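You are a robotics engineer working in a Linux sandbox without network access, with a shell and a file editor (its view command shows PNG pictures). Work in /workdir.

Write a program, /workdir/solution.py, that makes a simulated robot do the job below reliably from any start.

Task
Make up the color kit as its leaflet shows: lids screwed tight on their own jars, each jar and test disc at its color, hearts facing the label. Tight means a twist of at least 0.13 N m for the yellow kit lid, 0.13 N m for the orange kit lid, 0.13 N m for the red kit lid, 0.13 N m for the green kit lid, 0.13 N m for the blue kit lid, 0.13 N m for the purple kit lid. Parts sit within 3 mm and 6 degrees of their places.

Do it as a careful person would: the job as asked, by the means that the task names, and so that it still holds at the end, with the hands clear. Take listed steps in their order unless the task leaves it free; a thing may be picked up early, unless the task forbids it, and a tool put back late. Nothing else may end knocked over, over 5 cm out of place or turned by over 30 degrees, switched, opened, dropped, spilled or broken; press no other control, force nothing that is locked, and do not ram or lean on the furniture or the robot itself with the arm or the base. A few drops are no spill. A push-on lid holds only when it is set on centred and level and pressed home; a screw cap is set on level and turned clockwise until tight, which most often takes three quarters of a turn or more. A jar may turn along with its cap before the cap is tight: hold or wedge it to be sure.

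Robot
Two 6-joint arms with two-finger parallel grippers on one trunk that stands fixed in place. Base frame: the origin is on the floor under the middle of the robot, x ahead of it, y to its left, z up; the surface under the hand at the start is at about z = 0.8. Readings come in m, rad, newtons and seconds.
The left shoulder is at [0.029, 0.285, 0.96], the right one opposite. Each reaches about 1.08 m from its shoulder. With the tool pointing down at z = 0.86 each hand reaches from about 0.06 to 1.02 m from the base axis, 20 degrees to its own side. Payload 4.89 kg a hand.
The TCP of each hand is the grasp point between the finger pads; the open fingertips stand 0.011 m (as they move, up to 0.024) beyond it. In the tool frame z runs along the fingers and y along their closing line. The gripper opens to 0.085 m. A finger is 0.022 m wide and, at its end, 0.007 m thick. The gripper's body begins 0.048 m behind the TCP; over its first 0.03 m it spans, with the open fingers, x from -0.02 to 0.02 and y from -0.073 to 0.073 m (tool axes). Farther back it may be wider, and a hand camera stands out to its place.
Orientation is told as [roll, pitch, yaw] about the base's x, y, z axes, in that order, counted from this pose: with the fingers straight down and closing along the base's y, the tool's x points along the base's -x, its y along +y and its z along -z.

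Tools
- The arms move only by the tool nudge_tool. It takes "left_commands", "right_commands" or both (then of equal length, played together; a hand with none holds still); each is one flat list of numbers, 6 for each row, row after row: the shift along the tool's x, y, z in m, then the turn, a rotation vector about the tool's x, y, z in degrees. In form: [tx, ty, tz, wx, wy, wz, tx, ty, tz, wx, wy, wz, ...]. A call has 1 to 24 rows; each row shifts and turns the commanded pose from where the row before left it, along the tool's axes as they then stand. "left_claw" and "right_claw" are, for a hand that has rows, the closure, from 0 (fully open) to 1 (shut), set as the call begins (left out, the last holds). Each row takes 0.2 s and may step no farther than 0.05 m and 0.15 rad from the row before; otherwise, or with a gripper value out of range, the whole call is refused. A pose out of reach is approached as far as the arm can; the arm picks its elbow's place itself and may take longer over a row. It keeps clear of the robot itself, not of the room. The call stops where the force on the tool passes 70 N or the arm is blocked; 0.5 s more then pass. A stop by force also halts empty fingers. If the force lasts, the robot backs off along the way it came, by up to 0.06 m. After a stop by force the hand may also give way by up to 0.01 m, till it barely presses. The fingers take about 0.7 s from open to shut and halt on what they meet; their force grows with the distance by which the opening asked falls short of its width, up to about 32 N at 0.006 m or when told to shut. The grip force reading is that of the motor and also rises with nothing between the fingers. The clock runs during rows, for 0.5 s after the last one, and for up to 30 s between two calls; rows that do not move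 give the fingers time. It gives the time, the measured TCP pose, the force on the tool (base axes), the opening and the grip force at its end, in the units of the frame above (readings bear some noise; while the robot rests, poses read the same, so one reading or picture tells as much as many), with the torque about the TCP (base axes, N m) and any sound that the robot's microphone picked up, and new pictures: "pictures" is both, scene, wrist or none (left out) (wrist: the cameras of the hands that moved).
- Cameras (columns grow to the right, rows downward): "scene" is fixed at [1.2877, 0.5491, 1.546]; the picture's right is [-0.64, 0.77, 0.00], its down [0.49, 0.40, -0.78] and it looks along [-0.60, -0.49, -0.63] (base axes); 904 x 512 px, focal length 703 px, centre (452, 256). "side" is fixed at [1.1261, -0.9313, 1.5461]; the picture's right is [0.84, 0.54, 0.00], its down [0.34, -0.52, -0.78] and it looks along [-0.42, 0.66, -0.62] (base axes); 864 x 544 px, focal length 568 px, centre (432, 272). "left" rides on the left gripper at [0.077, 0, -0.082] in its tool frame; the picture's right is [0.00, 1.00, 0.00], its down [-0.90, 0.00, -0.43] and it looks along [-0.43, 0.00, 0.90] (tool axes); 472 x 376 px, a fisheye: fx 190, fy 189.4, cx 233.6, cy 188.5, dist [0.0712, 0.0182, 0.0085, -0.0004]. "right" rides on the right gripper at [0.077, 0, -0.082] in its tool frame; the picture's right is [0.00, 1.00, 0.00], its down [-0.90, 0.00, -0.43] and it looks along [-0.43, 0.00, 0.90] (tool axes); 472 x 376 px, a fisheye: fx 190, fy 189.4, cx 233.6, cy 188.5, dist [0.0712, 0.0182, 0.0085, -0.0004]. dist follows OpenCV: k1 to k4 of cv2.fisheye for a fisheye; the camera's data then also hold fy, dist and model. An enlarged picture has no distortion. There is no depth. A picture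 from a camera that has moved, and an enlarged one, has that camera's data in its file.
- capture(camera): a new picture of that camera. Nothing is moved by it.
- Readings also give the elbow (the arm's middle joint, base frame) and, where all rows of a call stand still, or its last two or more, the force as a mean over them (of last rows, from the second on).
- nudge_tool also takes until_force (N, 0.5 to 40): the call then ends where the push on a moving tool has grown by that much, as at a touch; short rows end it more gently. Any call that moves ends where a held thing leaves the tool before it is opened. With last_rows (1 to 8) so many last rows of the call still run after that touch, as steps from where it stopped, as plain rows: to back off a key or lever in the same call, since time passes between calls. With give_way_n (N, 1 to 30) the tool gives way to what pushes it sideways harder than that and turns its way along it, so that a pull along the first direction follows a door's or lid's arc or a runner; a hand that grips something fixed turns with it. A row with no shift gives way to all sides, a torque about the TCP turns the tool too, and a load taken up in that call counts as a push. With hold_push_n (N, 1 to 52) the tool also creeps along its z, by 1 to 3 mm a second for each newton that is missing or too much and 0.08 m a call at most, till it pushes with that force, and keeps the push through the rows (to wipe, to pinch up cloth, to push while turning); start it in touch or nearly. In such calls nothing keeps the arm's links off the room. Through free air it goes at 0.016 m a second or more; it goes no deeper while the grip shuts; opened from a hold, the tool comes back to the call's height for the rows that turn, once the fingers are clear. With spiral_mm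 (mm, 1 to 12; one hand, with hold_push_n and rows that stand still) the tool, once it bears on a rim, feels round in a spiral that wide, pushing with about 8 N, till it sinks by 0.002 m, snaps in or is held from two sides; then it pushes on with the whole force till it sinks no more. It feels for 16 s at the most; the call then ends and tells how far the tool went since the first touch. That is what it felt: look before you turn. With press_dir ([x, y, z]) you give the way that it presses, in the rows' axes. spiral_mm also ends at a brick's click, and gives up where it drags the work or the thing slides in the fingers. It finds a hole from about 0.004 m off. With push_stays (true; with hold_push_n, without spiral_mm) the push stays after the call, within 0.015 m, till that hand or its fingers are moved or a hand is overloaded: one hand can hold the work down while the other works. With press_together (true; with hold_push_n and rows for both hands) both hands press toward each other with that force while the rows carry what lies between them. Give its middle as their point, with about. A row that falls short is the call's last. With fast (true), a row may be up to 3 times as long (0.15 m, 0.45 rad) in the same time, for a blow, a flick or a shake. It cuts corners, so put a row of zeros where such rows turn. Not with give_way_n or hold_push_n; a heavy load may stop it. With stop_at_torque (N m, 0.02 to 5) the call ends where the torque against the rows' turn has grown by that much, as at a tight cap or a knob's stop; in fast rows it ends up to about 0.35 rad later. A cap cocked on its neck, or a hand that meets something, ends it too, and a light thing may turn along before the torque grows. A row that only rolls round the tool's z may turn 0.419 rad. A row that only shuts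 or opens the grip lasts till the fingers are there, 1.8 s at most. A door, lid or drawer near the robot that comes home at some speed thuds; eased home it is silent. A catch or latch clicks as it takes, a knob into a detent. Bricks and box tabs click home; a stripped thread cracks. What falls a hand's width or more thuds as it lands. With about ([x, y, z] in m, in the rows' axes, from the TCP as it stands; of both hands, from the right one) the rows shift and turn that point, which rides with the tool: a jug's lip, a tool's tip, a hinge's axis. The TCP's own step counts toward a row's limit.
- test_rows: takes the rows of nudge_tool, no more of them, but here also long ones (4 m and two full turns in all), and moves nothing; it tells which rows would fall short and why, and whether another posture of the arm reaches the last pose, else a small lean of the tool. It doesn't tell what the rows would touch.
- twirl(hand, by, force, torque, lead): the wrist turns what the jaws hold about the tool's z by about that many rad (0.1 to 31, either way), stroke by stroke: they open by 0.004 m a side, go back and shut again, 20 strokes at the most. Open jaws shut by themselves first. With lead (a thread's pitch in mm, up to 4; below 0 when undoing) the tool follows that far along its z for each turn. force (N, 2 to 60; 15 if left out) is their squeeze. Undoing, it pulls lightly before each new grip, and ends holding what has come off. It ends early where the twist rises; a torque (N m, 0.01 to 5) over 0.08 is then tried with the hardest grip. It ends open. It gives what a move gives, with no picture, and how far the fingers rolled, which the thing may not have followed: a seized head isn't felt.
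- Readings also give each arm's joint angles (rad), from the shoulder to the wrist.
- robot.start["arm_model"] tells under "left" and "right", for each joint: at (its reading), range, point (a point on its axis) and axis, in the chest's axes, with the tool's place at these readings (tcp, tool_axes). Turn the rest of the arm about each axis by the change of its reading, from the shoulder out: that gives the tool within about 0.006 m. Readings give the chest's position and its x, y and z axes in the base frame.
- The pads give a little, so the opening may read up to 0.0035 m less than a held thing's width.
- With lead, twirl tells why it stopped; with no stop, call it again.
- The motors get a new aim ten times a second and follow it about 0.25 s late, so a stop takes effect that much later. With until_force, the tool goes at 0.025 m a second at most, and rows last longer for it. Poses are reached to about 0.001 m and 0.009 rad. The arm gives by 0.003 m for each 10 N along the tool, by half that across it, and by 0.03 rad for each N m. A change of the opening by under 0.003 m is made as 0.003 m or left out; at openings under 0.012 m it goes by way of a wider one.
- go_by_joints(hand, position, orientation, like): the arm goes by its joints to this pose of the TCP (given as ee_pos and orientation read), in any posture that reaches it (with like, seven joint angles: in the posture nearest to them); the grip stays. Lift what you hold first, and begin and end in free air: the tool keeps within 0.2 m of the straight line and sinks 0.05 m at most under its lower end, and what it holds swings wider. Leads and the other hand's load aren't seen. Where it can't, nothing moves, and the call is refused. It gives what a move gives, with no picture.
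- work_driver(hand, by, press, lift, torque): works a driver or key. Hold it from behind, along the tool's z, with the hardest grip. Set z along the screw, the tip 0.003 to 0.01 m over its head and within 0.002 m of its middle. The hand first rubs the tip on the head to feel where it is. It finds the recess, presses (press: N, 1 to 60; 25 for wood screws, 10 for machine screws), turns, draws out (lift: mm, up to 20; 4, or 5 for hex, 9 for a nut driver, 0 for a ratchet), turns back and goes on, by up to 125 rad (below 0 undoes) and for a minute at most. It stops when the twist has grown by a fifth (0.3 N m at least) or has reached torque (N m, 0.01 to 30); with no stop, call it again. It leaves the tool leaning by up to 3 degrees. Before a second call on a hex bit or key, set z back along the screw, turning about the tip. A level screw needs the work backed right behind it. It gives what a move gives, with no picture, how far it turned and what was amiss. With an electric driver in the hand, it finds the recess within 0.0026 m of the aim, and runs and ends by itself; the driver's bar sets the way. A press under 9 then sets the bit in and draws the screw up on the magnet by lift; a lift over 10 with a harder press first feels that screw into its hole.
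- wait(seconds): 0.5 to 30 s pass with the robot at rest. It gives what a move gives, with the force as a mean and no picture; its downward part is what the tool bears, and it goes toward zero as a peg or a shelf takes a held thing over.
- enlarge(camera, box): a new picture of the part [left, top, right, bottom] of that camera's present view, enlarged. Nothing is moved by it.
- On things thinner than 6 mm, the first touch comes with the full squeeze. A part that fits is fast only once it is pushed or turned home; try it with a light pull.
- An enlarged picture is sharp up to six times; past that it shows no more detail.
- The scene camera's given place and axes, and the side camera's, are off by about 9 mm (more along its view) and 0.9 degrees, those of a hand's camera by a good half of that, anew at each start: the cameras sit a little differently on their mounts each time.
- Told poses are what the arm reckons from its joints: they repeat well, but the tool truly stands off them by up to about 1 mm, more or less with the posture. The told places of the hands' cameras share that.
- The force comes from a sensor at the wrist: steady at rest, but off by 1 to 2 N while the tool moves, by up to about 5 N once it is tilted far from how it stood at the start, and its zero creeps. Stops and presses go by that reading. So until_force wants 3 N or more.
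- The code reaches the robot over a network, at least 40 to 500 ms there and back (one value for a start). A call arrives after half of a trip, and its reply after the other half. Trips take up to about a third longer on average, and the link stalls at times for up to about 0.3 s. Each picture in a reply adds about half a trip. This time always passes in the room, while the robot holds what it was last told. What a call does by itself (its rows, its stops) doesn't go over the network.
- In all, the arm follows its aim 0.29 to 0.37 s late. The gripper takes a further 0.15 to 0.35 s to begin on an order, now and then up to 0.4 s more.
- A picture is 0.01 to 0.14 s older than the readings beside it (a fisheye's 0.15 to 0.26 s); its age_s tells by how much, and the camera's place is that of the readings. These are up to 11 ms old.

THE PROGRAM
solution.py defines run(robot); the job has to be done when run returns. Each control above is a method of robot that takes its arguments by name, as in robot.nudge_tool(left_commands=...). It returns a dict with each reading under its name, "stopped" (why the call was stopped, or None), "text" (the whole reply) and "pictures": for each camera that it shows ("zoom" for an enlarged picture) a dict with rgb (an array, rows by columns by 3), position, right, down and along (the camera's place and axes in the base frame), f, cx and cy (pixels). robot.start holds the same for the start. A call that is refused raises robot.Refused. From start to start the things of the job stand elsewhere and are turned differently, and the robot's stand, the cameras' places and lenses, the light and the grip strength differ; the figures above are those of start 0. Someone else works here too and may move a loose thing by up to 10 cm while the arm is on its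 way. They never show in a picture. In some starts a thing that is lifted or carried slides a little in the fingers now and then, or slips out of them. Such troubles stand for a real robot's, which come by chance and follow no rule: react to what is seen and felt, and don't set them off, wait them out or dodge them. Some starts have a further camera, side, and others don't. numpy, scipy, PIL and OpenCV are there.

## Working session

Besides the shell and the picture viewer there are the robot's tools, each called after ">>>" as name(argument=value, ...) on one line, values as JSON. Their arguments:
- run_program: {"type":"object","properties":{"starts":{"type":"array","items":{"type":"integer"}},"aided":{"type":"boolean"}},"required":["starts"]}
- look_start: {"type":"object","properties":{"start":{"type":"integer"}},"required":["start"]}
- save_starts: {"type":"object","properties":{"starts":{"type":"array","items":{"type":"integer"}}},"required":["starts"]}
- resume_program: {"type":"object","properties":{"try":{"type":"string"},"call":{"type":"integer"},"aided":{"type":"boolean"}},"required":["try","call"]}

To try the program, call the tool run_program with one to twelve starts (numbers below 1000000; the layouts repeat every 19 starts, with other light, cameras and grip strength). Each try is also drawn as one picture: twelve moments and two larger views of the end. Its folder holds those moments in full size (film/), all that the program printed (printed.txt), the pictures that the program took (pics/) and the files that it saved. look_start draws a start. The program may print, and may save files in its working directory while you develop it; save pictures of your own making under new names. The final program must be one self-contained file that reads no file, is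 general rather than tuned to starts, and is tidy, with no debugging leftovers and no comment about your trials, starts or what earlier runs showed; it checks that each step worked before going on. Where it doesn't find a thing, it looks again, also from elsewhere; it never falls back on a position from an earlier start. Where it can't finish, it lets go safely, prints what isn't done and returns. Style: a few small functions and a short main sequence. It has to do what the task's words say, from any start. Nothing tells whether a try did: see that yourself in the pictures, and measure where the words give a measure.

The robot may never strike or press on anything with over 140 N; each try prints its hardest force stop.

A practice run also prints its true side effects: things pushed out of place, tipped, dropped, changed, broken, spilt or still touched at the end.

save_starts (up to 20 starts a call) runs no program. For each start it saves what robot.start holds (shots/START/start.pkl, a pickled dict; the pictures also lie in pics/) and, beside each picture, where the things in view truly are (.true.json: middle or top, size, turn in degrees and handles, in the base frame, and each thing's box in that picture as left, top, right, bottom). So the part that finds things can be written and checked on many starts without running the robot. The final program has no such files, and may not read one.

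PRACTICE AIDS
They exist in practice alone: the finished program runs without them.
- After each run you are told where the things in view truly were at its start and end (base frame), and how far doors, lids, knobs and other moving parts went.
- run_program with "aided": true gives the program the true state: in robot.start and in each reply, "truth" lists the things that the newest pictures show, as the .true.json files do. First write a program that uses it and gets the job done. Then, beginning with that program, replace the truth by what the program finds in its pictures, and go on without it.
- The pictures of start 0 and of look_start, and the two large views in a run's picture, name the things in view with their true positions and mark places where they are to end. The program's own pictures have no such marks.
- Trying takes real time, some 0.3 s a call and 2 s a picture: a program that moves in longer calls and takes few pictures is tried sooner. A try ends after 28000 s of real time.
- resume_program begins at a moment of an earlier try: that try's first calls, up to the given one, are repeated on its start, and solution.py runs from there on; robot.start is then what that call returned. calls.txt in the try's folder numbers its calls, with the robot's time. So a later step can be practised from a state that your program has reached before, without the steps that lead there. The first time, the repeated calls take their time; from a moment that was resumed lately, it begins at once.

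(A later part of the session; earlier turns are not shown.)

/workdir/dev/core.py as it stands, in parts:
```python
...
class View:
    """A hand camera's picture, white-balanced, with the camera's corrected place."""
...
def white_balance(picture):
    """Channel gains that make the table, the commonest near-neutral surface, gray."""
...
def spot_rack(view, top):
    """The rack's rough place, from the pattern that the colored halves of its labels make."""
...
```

```bash
cd /workdir; ls; ls dev runs; cat dev/core.py
```

```text
dev
pics
runs
shots
solution.py
start0
v
dev:
core.py
cs.py
dbg.py
e1.py
e2.py
lib0.py
mont.py
o1.py
rect.py
t1.py

runs:
002_start3
003_start0
004_start0
005_start2
006_start2
007_start2
008_start2
009_start2
010_start2
011_start0
011_start10
011_start15
011_start6
"""Makes up the color kit as its leaflet shows: jars, lids, test discs, graphite block, bottle."""
import itertools

import cv2
import numpy as np
from scipy.optimize import least_squares
from scipy.spatial.transform import Rotation

UP = np.array([0.0, 0.0, 1.0])
TOOL_DOWN = np.diag([-1.0, 1.0, -1.0])
CAMERA_IN_TOOL = np.array([0.077, 0.0, -0.082])
FULL_OPENING = 0.085

# Hue from, hue to (degrees) and least saturation of each color, after white balance.
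HUES = {'purple': (262, 325, 0.2), 'blue': (214, 245, 0.3), 'green': (85, 155, 0.22),
        'red': (-14, 13, 0.45), 'orange': (20, 39, 0.56), 'yellow': (42, 68, 0.4)}
LABEL_RGB = {'purple': (115, 72, 128), 'blue': (70, 92, 175), 'green': (72, 135, 70),
             'red': (195, 58, 50), 'orange': (235, 135, 40), 'yellow': (222, 190, 62)}

# The rack's frame lies in the middle of its top; x points from a label to its jar.
RACK_HALF = np.array([0.085, 0.116])
POCKETS = {'purple': (-0.025, -0.028), 'blue': (-0.025, 0.028), 'green': (-0.025, 0.084),
           'red': (0.0535, -0.028), 'orange': (0.0535, 0.028), 'yellow': (0.0535, 0.084)}
LABEL_FROM_POCKET, SLOT_FROM_POCKET = -0.0477, -0.0367
LABEL_HALF = np.array([0.006, 0.022])
BOTTLE_POCKET, BLOCK_POCKET = (0.0475, -0.0885), (-0.030, -0.0885)


class Trouble(Exception):
    """A step did not work out."""


# ---------------------------------------------------------------- geometry

def unit(v):
    return v / np.linalg.norm(v)


def turn(rotvec):
    return Rotation.from_rotvec(rotvec).as_matrix()


def heading(angle):
    return np.array([np.cos(angle), np.sin(angle), 0.0])


def wrap(angle, period=2 * np.pi):
    return (angle + period / 2) % period - period / 2


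def lean_to(axis):
    """The shortest rotation vector that takes the vertical to this axis."""
    normal = np.cross(UP, axis)
    return normal / max(np.linalg.norm(normal), 1e-9) * np.arccos(np.clip(axis[2], -1, 1))


def tool_axes(yaw, lean=(0, 0, 0)):
    return turn(lean) @ turn(yaw * UP) @ TOOL_DOWN


def tip_reach(opening):
    """How far the fingertips stand beyond the TCP: they swing on an arc as they shut."""
    return np.sqrt(0.0575 ** 2 - (opening / 2 - 0.0055) ** 2) - 0.0335


# ---------------------------------------------------------------- pictures

class View:
    """A hand camera's picture, white-balanced, with the camera's corrected place."""

    def __init__(self, picture, gains, mount):
        self.data = picture
        self.rgb = np.clip(picture['rgb'] * (gains / 255), 0, 1).astype(np.float32)
        self.remount(mount)

    def remount(self, mount):
        told = np.array([self.data[k] for k in ('right', 'down', 'along')]).T
        self.origin = self.data['position'] + told @ mount[:3]
        self.axes = told @ turn(mount[3:])
        return self

    def project(self, points):
        c = self.data
        d = (np.asarray(points) - self.origin) @ self.axes
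        if 'dist' in c:
            r = np.maximum(np.hypot(d[..., 0], d[..., 1]), 1e-9)
            angle = np.arctan2(r, d[..., 2])
            scale = angle * np.polyval(np.r_[c['dist'][::-1], 1], angle ** 2) / r
        else:
            scale = 1 / np.maximum(d[..., 2], 1e-3)
        return d[..., :2] * scale[..., None] * [c['f'], c.get('fy', c['f'])] + [c['cx'] - 0.5, c['cy'] - 0.5]

    def pixels(self, uv):
        uv = uv.astype(np.float32)
        return cv2.remap(self.rgb, uv[..., 0], uv[..., 1], cv2.INTER_LINEAR)

    def sample(self, points):
        return self.pixels(self.project(points))


def white_balance(picture):
    """Channel gains that make the table, the commonest near-neutral surface, gray."""
    points = level_grid((0.72, 0.1, 0.8), (0.28, 0.5), 0.004)
    rgb = cv2.blur(View(picture, np.ones(3), np.zeros(6)).sample(points), (2, 2)).reshape(-1, 3)
    chroma = np.log(rgb[(rgb.min(1) > 0.2) & (rgb.max(1) < 0.96)])
    chroma -= chroma.mean(1, keepdims=True)
    gray = np.zeros(3)
    for radius in (0.3, 0.15, 0.1, 0.06, 0.04):
        near = np.linalg.norm(chroma - gray, axis=1) < radius
        if near.any():
            gray = np.median(chroma[near], 0)
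    return np.exp(-gray)


def level_grid(centre, half, step, yaw=0.0):
    """Points of a level rectangle; rows run along its x, columns along its y."""
    x, y = (np.arange(-round(h / step), round(h / step) + 1) * step for h in half)
    return centre + x[:, None, None] * heading(yaw) + y[None, :, None] * heading(yaw + np.pi / 2)


def color_mask(rgb, color):
    hue, saturation, value = cv2.split(cv2.cvtColor(rgb, cv2.COLOR_RGB2HSV))
    low, high, least = HUES[color]
    bright = value > (0.4 if color in ('orange', 'yellow') else 0.15)
    return ((hue - low) % 360 < high - low) & (saturation > least) & bright


def blobs(mask, points, least, most):
    """Middles of the mask's patches whose pixel count lies in this range."""
    _, _, stats, middles = cv2.connectedComponentsWithStats(mask.astype(np.uint8))
    return [points[round(v), round(u)] for (u, v), area in zip(middles[1:], stats[1:, 4]) if least < area < most]


# ---------------------------------------------------------------- the rack

class Rack:
    def __init__(self, centre, yaw):
        self.centre, self.yaw = np.array(centre, float), yaw

    def point(self, x, y, z=0.0):
        return self.centre + turn(self.yaw * UP) @ [x, y, z]

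    def beside(self, color, offset=0.0, z=0.0):
        """A point on the line through a color's label, slot and pocket."""
        return self.point(POCKETS[color][0] + offset, POCKETS[color][1], z)

    def label(self, color):
        return self.beside(color, LABEL_FROM_POCKET)

    def distance(self, points):
        local = ((points - self.centre) @ turn(self.yaw * UP))[..., :2]
        return np.linalg.norm(np.maximum(np.abs(local) - RACK_HALF, 0), axis=-1)


def spot_rack(view, top):
    """The rack's rough place, from the pattern that the colored halves of its labels make."""
    points = level_grid((0.62, 0.0, top), (0.3, 0.4), 0.001)
    rgb = view.sample(points)
    found = {c: [complex(*p[:2]) for p in blobs(color_mask(rgb, c), points, 60, 450)] for c in POCKETS}
    model = {c: complex(x + LABEL_FROM_POCKET, y - LABEL_HALF[1] / 2) for c, (x, y) in POCKETS.items()}
    best = []
    for a, b in itertools.combinations(POCKETS, 2):
        for p, q in itertools.product(found[a], found[b]):
            spin = (q - p) / (model[b] - model[a])
            if abs(abs(spin) - 1) < 0.08:
                pairs = [(model[c], r) for c in POCKETS for r in found[c]
                         if abs(p + spin * (model[c] - model[a]) - r) < 0.006]
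                best = max(best, pairs, key=len)
    if len(best) < 4:
        return None
    model, seen = np.array(best).T
    yaw = np.angle(np.vdot(model - model.mean(), seen - seen.mean()))
    centre = seen.mean() - np.exp(1j * yaw) * model.mean()
    return Rack((centre.real, centre.imag, top), yaw)


def read_labels(view, rack, search):
    """Pixels of the middles of those labels that show whole, within search of their expected places."""
    step, margin, marks = 0.0002, 0.002, {}
    for color in POCKETS:
        local = level_grid(np.zeros(3), LABEL_HALF + margin, step)
        inside = np.clip((LABEL_HALF - np.abs(local[..., :2])) / step + 0.5, 0, 1).prod(-1, keepdims=True)
        white = np.clip(local[..., 1:2] / step + 0.5, 0, 1)
        face = white * (190, 190, 190) + (1 - white) * LABEL_RGB[color]
        template = cv2.GaussianBlur(np.float32(inside * face + (1 - inside) * (100, 76, 62)), (0, 0), 1.5)
        patch = view.sample(level_grid(rack.label(color), LABEL_HALF + margin + search, step, rack.yaw))
        match = cv2.matchTemplate(patch, template, cv2.TM_CCOEFF_NORMED)
        i, j = np.unravel_index(match.argmax(), match.shape)
        if match[i, j] > 0.75 and 0 < i < len(match) - 1 and 0 < j < len(match) - 1:
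            fine = [(a - c) / (2 * (a - 2 * b + c)) for a, b, c in (match[i - 1:i + 2, j], match[i, j - 1:j + 2])]
            shift = (np.array([i, j]) + fine - len(match) // 2) * step
            marks[color] = view.project(rack.label(color) + turn(rack.yaw * UP) @ [*shift, 0])
    return marks


def label_errors(view, rack, marks):
    """How far the seen labels lie from the rack's, in mm."""
    points = np.array([rack.label(color) for color in marks])
    depth = (points - view.origin) @ view.axes[:, 2]
    return ((view.project(points) - list(marks.values())) * depth[:, None] * 1000 / view.data['f']).ravel()


def fit_mount(views, rack):
    """The camera's true seat on the hand, and the rack's place, from pictures of the labels."""
    def errors(x):
        guess = Rack((x[0], x[1], rack.centre[2]), x[2])
        seen = [label_errors(view.remount(x[3:]), guess, marks) for view, marks in sightings if marks]
        return np.concatenate(seen + [x[3:6] / 0.05, x[6:] / 0.1])

    x = np.r_[rack.centre[:2], rack.yaw, np.zeros(6)]
    for search in (0.02, 0.004):
        rack = Rack((x[0], x[1], rack.centre[2]), x[2])
        sightings = [(view, read_labels(view.remount(x[3:]), rack, search)) for view in views]
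        if sum(len(marks) >= 4 for _, marks in sightings) < 3:
            raise Trouble('the labels of the rack are not in sight')
        fit = least_squares(errors, x, loss='soft_l1', f_scale=0.5, x_scale=0.01)
        x = fit.x
    return x[3:], Rack((x[0], x[1], rack.centre[2]), x[2]), np.sqrt(np.mean(fit.fun ** 2))


# ---------------------------------------------------------------- an arm

class Arm:
    """One arm with its gripper and camera. A pose is a place, a yaw and a lean from the vertical."""

    def __init__(self, robot, side, readings):
        self.robot, self.side, self.readings = robot, side, readings
        self.sign = 1 if side == 'left' else -1
        self.gains = white_balance(robot.start['pictures'][side])
        self.mount = np.zeros(6)

    def call(self, tool, **args):
        reply = getattr(self.robot, tool)(**args)
        self.readings.update(reply)
        return reply

    def read(self, name):
        return np.array(self.readings[f'{self.side}_{name}'])

    @property
    def place(self):
        return self.read('ee_pos')

    @property
    def axes(self):
        return Rotation.from_euler('xyz', self.read('orientation')).as_matrix() @ TOOL_DOWN

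    @property
    def lean(self):
        return lean_to(-self.axes[:, 2])

    @property
    def yaw(self):
        """The yaw as the wrist is wound, so it may pass half a turn."""
        joints = self.read('joint angles')
        wound = self.sign * (joints[6] - joints[0])
        back = -(turn(-self.lean) @ self.axes)[:, 0]
        return wound + wrap(np.arctan2(back[1], back[0]) - wound)

    def play(self, rows, opening=None, **options):
        """Runs rows, in as many calls as they need; returns why they were stopped, or None."""
        if opening is not None:
            options[f'{self.side}_claw'] = float(np.clip(1 - opening / FULL_OPENING, 0, 1))
        for first in range(0, len(rows), 24):
            options[f'{self.side}_commands'] = np.ravel(rows[first:first + 24]).astype(float).tolist()
            stopped = self.call('nudge_tool', **options)['stopped']
            if stopped:
                return stopped
        return None

    def rows_through(self, poses, step, swing):
        rows, axes = [], self.axes
        last = np.r_[self.place, self.yaw, self.lean]
        for pose in poses:
            change = np.r_[pose] - last
            length = max(np.linalg.norm(change[:3]) / step, (abs(change[3]) + np.linalg.norm(change[4:])) / swing)
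            count = max(1, int(np.ceil(length)))
            for _ in range(count):
                last = last + change / count
                ahead = tool_axes(last[3], last[4:])
                rows.append(np.r_[axes.T @ change[:3] / count, Rotation.from_matrix(axes.T @ ahead).as_rotvec(True)])
                axes = ahead
        return rows

    def move(self, *poses, opening=None, settle=0):
        rows = self.rows_through(poses, 0.045, 0.3) + [np.zeros(6)] * settle
        return self.play(rows, opening, fast=bool(np.linalg.norm(np.array(rows)[:, 3:], axis=1).max() > 8.5))

    def feel(self, pose, force, step=0.004):
        return self.play(self.rows_through([pose], step, 0.1), until_force=force)

    def look(self):
        return View(self.call('capture', camera=self.side)['pictures'][self.side], self.gains, self.mount)

    def zoom(self, points, margin=0.0):
        """An enlarged picture that holds these points and a margin round them."""
        lens = dict(self.robot.start['pictures'][self.side])
        start = Rotation.from_euler('xyz', self.robot.start[f'{self.side}_orientation']).as_matrix() @ TOOL_DOWN
        ride = self.axes @ start.T
        lens.update({k: ride @ lens[k] for k in ('right', 'down', 'along')},
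                    position=self.place + self.axes @ CAMERA_IN_TOOL)
        points = np.reshape(points, (-1, 3))
        uv = View(lens, self.gains, self.mount).project(points)
        pad = margin * lens['f'] / np.linalg.norm(points.mean(0) - lens['position'])
        size = np.array(lens['rgb'].shape[1::-1])
        box = np.r_[np.clip(uv.min(0) - pad, 0, size - 40), np.clip(uv.max(0) + pad, 40, size)]
        reply = self.call('enlarge', camera=self.side, box=box.round().astype(int).tolist())
        return View(reply['pictures']['zoom'], self.gains, self.mount)


def pose(place, yaw=0.0, lean=(0.0, 0.0, 0.0)):
    return np.r_[place, yaw, lean]
```

```bash
cd /workdir; cat dev/dbg.py dev/e2.py dev/mont.py; ls runs/011_start6 runs/011_start15 | head -120
```

```text
import time, pickle
T0=time.time()
def keep(name,arm,view):
    cv2.imwrite(name+'.png',view.data['rgb'][:,:,::-1])
    pickle.dump(dict(pic=view.data,gains=arm.gains,mount=arm.mount,side=arm.side,readings={k:v for k,v in arm.readings.items() if k not in('pictures','arm_model')}),open(name+'.pkl','wb'))
    return view
def truth(arm,name): return [t for t in arm.readings['truth'] if t['name']==name][0]
def show(arm,tag):
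    l=arm.readings;h=arm.side
    print(tag,'rt%.0f'%(time.time()-T0),l['clock'],l[h+'_ee_pos'],l[h+'_orientation'],'F',l[h+'_force'],'T',l[h+'_torque'],'w',l[h+'_gripper_width'],'|',(l['stopped'] or '')[:90],[x[:150] for x in l['text'].split('\n') if not x.startswith(('left_','right_','left j','right j','chest','clock','stopped'))])
def rough(view,rack):
    pts=level_grid(rack.centre,(0.25,0.55),0.001); rgb=view.sample(pts); out=[]
    sat=cv2.cvtColor(rgb,cv2.COLOR_RGB2HSV)[...,1]
    for c in POCKETS:
        m=color_mask(rgb,c)&(rack.distance(pts)>0.002)
        m=cv2.morphologyEx(m.astype(np.uint8),cv2.MORPH_CLOSE,cv2.getStructuringElement(cv2.MORPH_ELLIPSE,(19,19)))
        for p in blobs(m,pts,500,1500): out.append((c,p))
    return out
def run(robot):
    rd=dict(robot.start); arms={s:Arm(robot,s,rd) for s in('left','right')}
    L,R=arms['left'],arms['right']
    rack=spot_rack(View(robot.start['pictures']['left'],L.gains,L.mount),0.821)
    th={t['name']:t for t in robot.start['truth']}
    def park(a): a.move(pose([*a.place[:2],1.11],a.yaw),pose([0.48,rack.centre[1]+a.sign*0.36,1.11]),opening=0.085)
    park(R)
    for a in (L,R):
        s=a.side[0]
        mid=rack.point(-0.033,0.028); views=[]
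        a.move(pose([*mid[:2],1.08]))
        for k,(yaw,z) in enumerate([(0,1.02),(90,0.90),(0,0.90),(-90,0.90),(-45,0.88),(45,0.94)]):
            y=np.radians(yaw); a.move(pose(np.r_[(mid+0.047*heading(y))[:2],z],y),settle=1)
            views.append(keep(f'{s}cal{k}',a,a.zoom([rack.label(c) for c in POCKETS],0.035)))
        a.mount,rack,rms=fit_mount(views[:4],rack); print(s,a.mount.round(4),rack.centre,np.degrees(rack.yaw),rms,th['color kit rack'])
        a.move(pose(rack.point(0.017,-0.064,0.04),rack.yaw),opening=0.0); a.feel(pose(rack.point(0.017,-0.064,0.01),rack.yaw),4); show(a,'touch')
        a.move(pose(rack.point(0.017,-0.064,0.1),rack.yaw),pose(rack.centre+[0.085,0.26 if a is L else -0.18,0.23]),opening=0.085,settle=1)
        v=keep(f'{s}survey',a,a.look()); show(a,'survey')
        bl=rough(v,rack)
        print([(c,p.round(3).tolist()) for c,p in bl])
        a.move(pose([*a.place[:2],0.95]),opening=0.055)
        def closeup(name,p,yaw=0,z=0.895,off=(0,0,0)):
            a.move(pose(np.r_[p[:2],z]+off,yaw),settle=1); keep(name,a,a.zoom(p,0.04))
        for k,(c,p) in enumerate(bl):
            d=p-rack.centre
            if a is L and d[1]>0.1 and abs(d[0])<0.16 or a is R and -0.32<d[1]<-0.1 and d[0]<-0.03:
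                closeup(f'{s}thing{k}_{c}',p)
        if a is R:
            for c in POCKETS:
                p=np.array(th[c+' test disc']['centre']); closeup(f'disc_{c}',p,z=0.915,off=(-0.02,0,0))
            p=np.array(th['graphite block']['centre']); closeup('block',p,-np.pi/2,0.93,(0,0.05,0))
            p=np.array(th['green kit bottle']['centre']); closeup('bottle',p,-np.pi/2,0.95,(0,0.06,0))
            keep('leaf0',a,a.look())
            p=np.array(th['green test disc']['centre'])+[0.115,0.005,0]; closeup('decoy',p,-np.pi/2,0.95,(0,0.06,0))
            keep('leaf1',a,a.look())
            a.move(pose(rack.centre+[-0.12,-0.2,0.2],-np.pi/2),settle=1); keep('leaf2',a,a.look())
            a.move(pose(rack.centre+[0.05,-0.2,0.36],-np.pi/2),settle=1); keep('leaf3',a,a.look())
        else: park(a)
        show(a,'done')
import sys,cv2,numpy as np,os
def mont(files,out,cols=3,size=None,lab=True):
    ims=[cv2.imread(f) if isinstance(f,str) else f for f in files]
    if size: ims=[cv2.resize(i,None,fx=size/max(i.shape[:2]),fy=size/max(i.shape[:2]),interpolation=cv2.INTER_CUBIC) for i in ims]
    H=max(i.shape[0] for i in ims);W=max(i.shape[1] for i in ims)
    rows=(len(ims)+cols-1)//cols
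    o=np.zeros((H*rows,W*cols,3),np.uint8)
    for k,i in enumerate(ims):
        if i.ndim==2: i=cv2.cvtColor(i,cv2.COLOR_GRAY2BGR)
        i=i.copy()
        if lab and isinstance(files[k],str): cv2.putText(i,os.path.basename(files[k])[:-4],(4,16),0,0.55,(0,255,255),1)
        o[k//cols*H:k//cols*H+i.shape[0],k%cols*W:k%cols*W+i.shape[1]]=i
    cv2.imwrite(out,o)
if __name__=='__main__':
    mont(sys.argv[3:],'/workdir/v/m.png',int(sys.argv[1]),int(sys.argv[2]) or None)
runs/011_start15:
calls.txt
film
film.png
lcal0.pkl
lcal0.png
lcal1.pkl
lcal1.png
lcal2.pkl
lcal2.png
lcal3.pkl
lcal3.png
lcal4.pkl
lcal4.png
lcal5.pkl
lcal5.png
pics
printed.txt
solution.py

runs/011_start6:
block.pkl
block.png
bottle.pkl
bottle.png
calls.txt
decoy.pkl
decoy.png
disc_blue.pkl
disc_blue.png
disc_green.pkl
disc_green.png
disc_orange.pkl
disc_orange.png
disc_purple.pkl
disc_purple.png
disc_red.pkl
disc_red.png
disc_yellow.pkl
disc_yellow.png
film
film.png
lcal0.pkl
lcal0.png
lcal1.pkl
lcal1.png
lcal2.pkl
lcal2.png
lcal3.pkl
lcal3.png
lcal4.pkl
lcal4.png
lcal5.pkl
lcal5.png
leaf0.pkl
leaf0.png
leaf1.pkl
leaf1.png
leaf2.pkl
leaf2.png
leaf3.pkl
leaf3.png
lsurvey.pkl
lsurvey.png
lthing0_purple.pkl
lthing0_purple.png
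lthing1_blue.pkl
lthing1_blue.png
lthing2_blue.pkl
lthing2_blue.png
lthing3_green.pkl
lthing3_green.png
lthing4_green.pkl
lthing4_green.png
lthing6_red.pkl
lthing6_red.png
lthing7_orange.pkl
lthing7_orange.png
lthing8_orange.pkl
lthing8_orange.png
lthing9_yellow.pkl
lthing9_yellow.png
pics
printed.txt
rcal0.pkl
rcal0.png
rcal1.pkl
rcal1.png
rcal2.pkl
rcal2.png
rcal3.pkl
rcal3.png
rcal4.pkl
rcal4.png
rcal5.pkl
rcal5.png
rsurvey.pkl
rsurvey.png
rthing0_purple.pkl
rthing0_purple.png
rthing10_yellow.pkl
rthing10_yellow.png
rthing7_red.pkl
rthing7_red.png
solution.py
```

```bash
cd /workdir; python3 dev/mont.py 4 400 runs/011_start15/lcal[0-3].png runs/011_start6/lcal[0-3].png runs/011_start10/rcal[0-3].png; cp v/m.png v/a.png;  python3 dev/mont.py 5 320 runs/011_start6/[lr]thing*.png runs/011_start6/disc*.png runs/011_start6/b*.png runs/011_start6/decoy.png; cp v/m.png v/b.png
```

```text
(no output)
```

View /workdir/v/a.png

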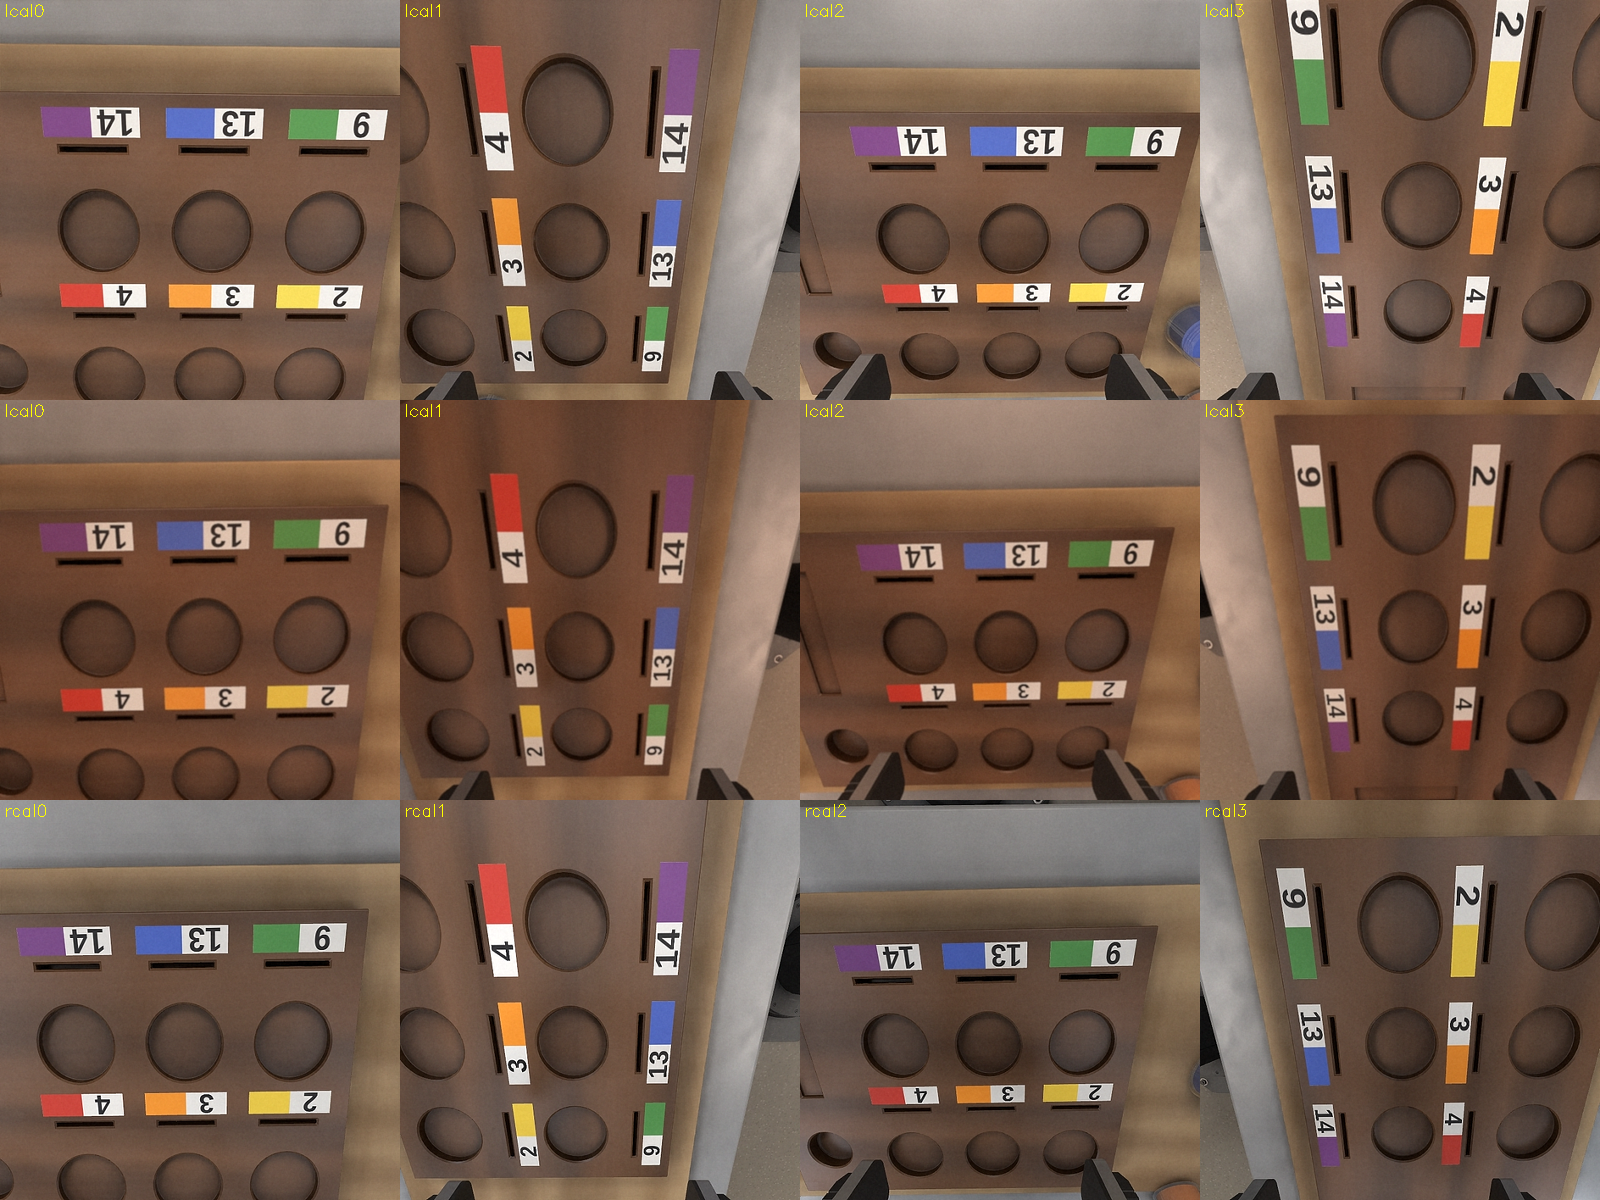

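View /workdir/v/b.png

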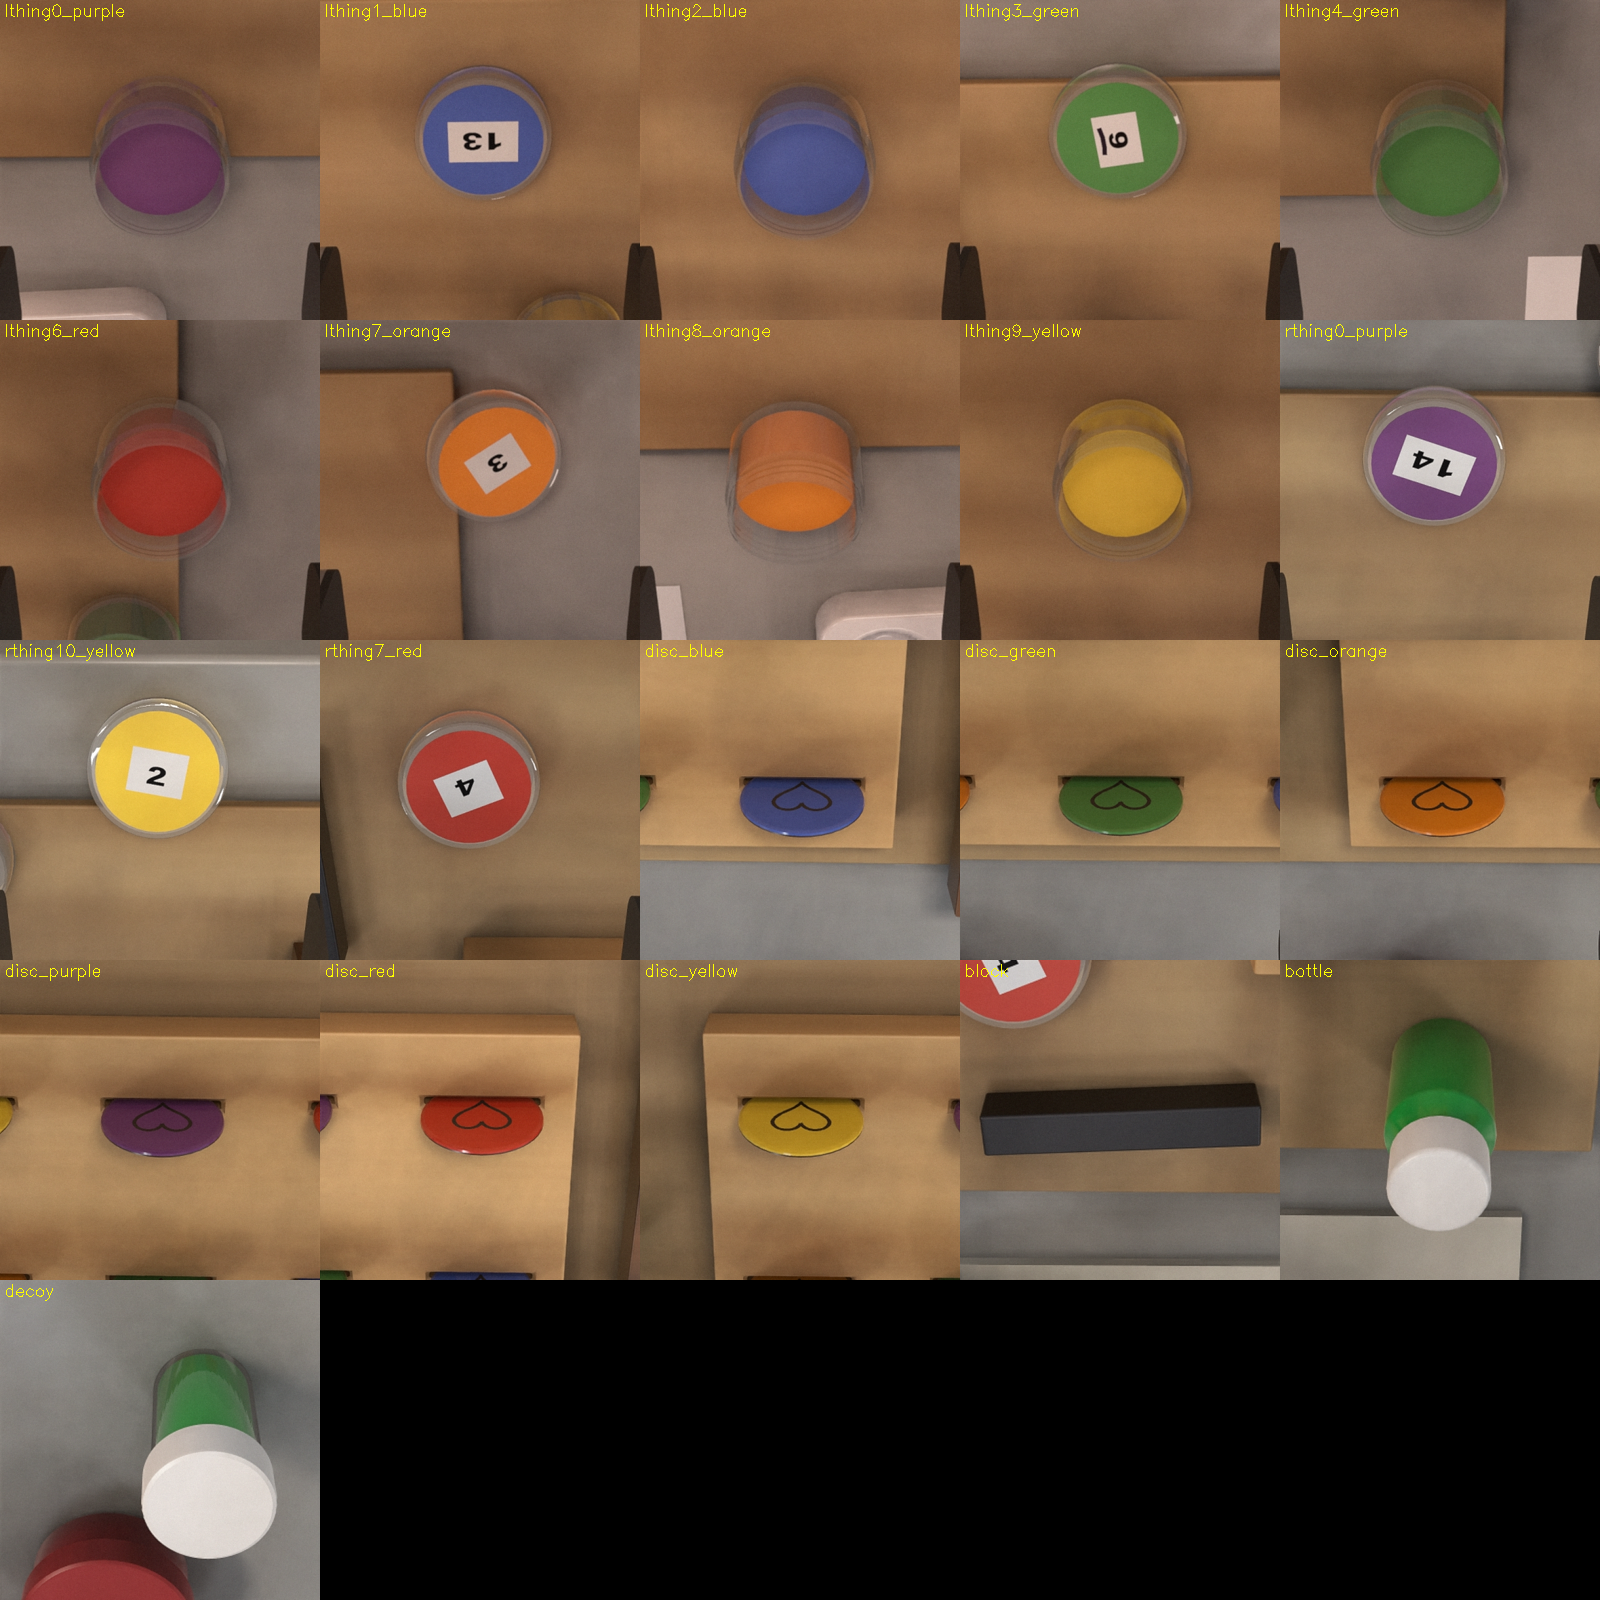

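```bash
cd /workdir; tail -c 1500 runs/011_start15/printed.txt; cat > dev/c1.py <<'E'
import sys,pickle,numpy as np
sys.path.insert(0,'dev')
from core import *
def load(f):
    d=pickle.load(open(f,'rb')); v=View(d['pic'],d['gains'],d['mount']); v.d=d; return v
if __name__=='__main__':
  for s in (0,6,10,15):
    st=pickle.load(open(f'shots/{s}/start.pkl','rb'))
    g=white_balance(st['pictures']['left'])
    r=spot_rack(View(st['pictures']['left'],g,np.zeros(6)),0.821); print(s,r.centre,r.yaw)
    for a in 'lr':
      for k in range(6):
        try: v=load(f'runs/011_start{s}/{a}cal{k}.pkl')
        except: continue
        t=[t for t in v.d['readings']['truth'] if t['name']=='color kit rack']
        r2=spot_rack(v,0.821)
        print(' ',a,k,t and (t[0]['centre'],t[0].get('yaw',t[0].keys())), r2 and (r2.centre.round(4),round(np.degrees(r2.yaw),1)),v.d['readings']['clock'])
E
python3 dev/c1.py
```

```text
Traceback (most recent call last):
  File "solution.py", line 346, in run
    a.mount,rack,rms=fit_mount(views[:4],rack); print(s,a.mount.round(4),rack.centre,np.degrees(rack.yaw),rms,th['color kit rack'])
                     ~~~~~~~~~^^^^^^^^^^^^^^^^
  File "solution.py", line 215, in fit_mount
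    raise Trouble('the labels of the rack are not in sight')
<run_path>.Trouble: the labels of the rack are not in sight
0 [0.62735349 0.04780541 0.821     ] 0.004143542762879178
  l 0 ([0.627, 0.05, 0.813], -90.0) (array([0.6282, 0.047 , 0.821 ]), np.float64(0.3)) 5.7
  l 1 ([0.627, 0.05, 0.813], -90.0) (array([0.6292, 0.0503, 0.821 ]), np.float64(0.3)) 8.9
  l 2 ([0.627, 0.05, 0.813], -90.0) (array([0.6276, 0.0487, 0.821 ]), np.float64(0.4)) 12.0
  l 3 ([0.627, 0.05, 0.813], -90.0) (array([0.6262, 0.0503, 0.821 ]), np.float64(0.3)) 15.1
  l 4 ([0.611, 0.076, 0.813], -90.0) (array([0.6107, 0.0739, 0.821 ]), np.float64(0.4)) 17.7
  l 5 ([0.611, 0.076, 0.813], -90.0) (array([0.6141, 0.0741, 0.821 ]), np.float64(0.4)) 20.8
  r 0 ([0.611, 0.076, 0.813], -90.0) (array([0.606 , 0.0758, 0.821 ]), np.float64(0.1)) 65.3
  r 1 ([0.611, 0.076, 0.813], -90.0) (array([0.6122, 0.0718, 0.821 ]), np.float64(0.2)) 68.5
  r 2 ([0.611, 0.076, 0.813], -90.0) (array([0.6068, 0.0748, 0.821 ]), np.float64(0.2)) 71.6
  r 3 ([0.611, 0.076, 0.813], -90.0) (array([0.6106, 0.0799, 0.821 ]), np.float64(0.4)) 74.8
  r 4 ([0.611, 0.076, 0.813], -90.0) (array([0.6082, 0.0774, 0.821 ]), np.float64(0.2)) 77.3
  r 5 ([0.611, 0.076, 0.813], -90.0) (array([0.6083, 0.0724, 0.821 ]), np.float64(0.1)) 80.5
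6 [ 0.52663773 -0.05412545  0.821     ] 0.011165789047588153
  l 0 ([0.527, -0.05, 0.813], -90.0) (array([ 0.5277, -0.0531,  0.821 ]), np.float64(0.7)) 4.3
  l 1 ([0.527, -0.05, 0.813], -90.0) (array([ 0.5299, -0.0477,  0.821 ]), np.float64(0.3)) 6.5
  l 2 ([0.527, -0.05, 0.813], -90.0) (array([ 0.528 , -0.0513,  0.821 ]), np.float64(0.7)) 8.7
  l 3 ([0.527, -0.05, 0.813], -90.0) (array([ 0.5244, -0.049 ,  0.821 ]), np.float64(0.5)) 10.9
  l 4 ([0.527, -0.05, 0.813], -90.0) (array([ 0.5257, -0.0512,  0.821 ]), np.float64(0.2)) 12.6
  l 5 ([0.527, -0.05, 0.813], -90.0) (array([ 0.5301, -0.0508,  0.821 ]), np.float64(0.0)) 14.8
  r 0 ([0.527, -0.05, 0.813], -90.0) (array([ 0.5294, -0.0472,  0.821 ]), np.float64(-0.1)) 46.0
  r 1 ([0.527, -0.05, 0.813], -90.0) (array([ 0.5255, -0.0463,  0.821 ]), np.float64(-0.2)) 48.3
  r 2 ([0.527, -0.05, 0.813], -90.0) (array([ 0.5294, -0.0489,  0.821 ]), np.float64(-0.1)) 50.5
  r 3 ([0.527, -0.05, 0.813], -90.0) (array([ 0.5274, -0.0527,  0.821 ]), np.float64(-0.3)) 52.7
  r 4 ([0.527, -0.05, 0.813], -90.0) (array([ 0.5286, -0.0521,  0.821 ]), np.float64(-0.7)) 54.3
  r 5 ([0.527, -0.05, 0.813], -90.0) (array([ 0.5276, -0.0465,  0.821 ]), np.float64(-0.6)) 56.5
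10 [0.56846979 0.05270532 0.821     ] 0.011089536278218626
  l 0 ([0.571, 0.056, 0.813], -89.0) (array([0.5691, 0.0536, 0.821 ]), np.float64(0.5)) 4.9
  l 1 ([0.571, 0.056, 0.813], -89.0) (array([0.5728, 0.0529, 0.821 ]), np.float64(0.7)) 7.3
  l 2 ([0.571, 0.056, 0.813], -89.0) (array([0.5695, 0.0545, 0.821 ]), np.float64(0.8)) 9.5
  l 3 ([0.571, 0.056, 0.813], -89.0) (array([0.5707, 0.058 , 0.821 ]), np.float64(0.9)) 11.8
  l 4 ([0.571, 0.056, 0.813], -89.0) (array([0.5691, 0.0564, 0.821 ]), np.float64(0.4)) 13.4
  l 5 ([0.571, 0.056, 0.813], -89.0) (array([0.5709, 0.0525, 0.821 ]), np.float64(0.3)) 15.7
  r 0 ([0.571, 0.056, 0.813], -89.0) (array([0.5762, 0.0468, 0.821 ]), np.float64(0.8)) 46.8
  r 1 ([0.571, 0.056, 0.813], -89.0) (array([0.579 , 0.0588, 0.821 ]), np.float64(0.7)) 49.1
  r 2 ([0.571, 0.056, 0.813], -89.0) (array([0.5747, 0.0476, 0.821 ]), np.float64(1.0)) 51.3
  r 3 ([0.571, 0.056, 0.813], -89.0) (array([0.5637, 0.0517, 0.821 ]), np.float64(0.9)) 53.6
  r 4 ([0.571, 0.056, 0.813], -89.0) (array([0.5683, 0.0476, 0.821 ]), np.float64(0.5)) 55.2
  r 5 ([0.571, 0.056, 0.813], -89.0) (array([0.5797, 0.0522, 0.821 ]), np.float64(0.7)) 57.4
15 [ 0.6235728  -0.05903865  0.821     ] -0.0007282391706976145
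  l 0 ([0.627, -0.05, 0.813], -90.0) (array([ 0.6206, -0.0538,  0.821 ]), np.float64(-0.6)) 4.8
  l 1 ([0.627, -0.05, 0.813], -90.0) (array([ 0.6296, -0.0563,  0.821 ]), np.float64(-0.5)) 7.0
  l 2 ([0.627, -0.05, 0.813], -90.0) (array([ 0.6215, -0.0526,  0.821 ]), np.float64(-0.2)) 9.2
  l 3 ([0.627, -0.05, 0.813], -90.0) (array([ 0.6254, -0.0449,  0.821 ]), np.float64(-0.1)) 11.4
  l 4 ([0.627, -0.05, 0.813], -90.0) (array([ 0.6223, -0.0478,  0.821 ]), np.float64(-0.6)) 13.0
  l 5 ([0.627, -0.05, 0.813], -90.0) (array([ 0.6249, -0.0567,  0.821 ]), np.float64(-0.3)) 15.2
```

```bash
cd /workdir; python3 dev/mont.py 3 620 runs/011_start6/leaf[0-3].png runs/011_start6/?survey.png; ls runs/011_start6/film
```

```text
00_0s.png
01_7s.png
02_18s.png
03_24s.png
04_30s.png
05_42s.png
06_48s.png
07_61s.png
08_67s.png
09_73s.png
10_85s.png
11_90s.png
```

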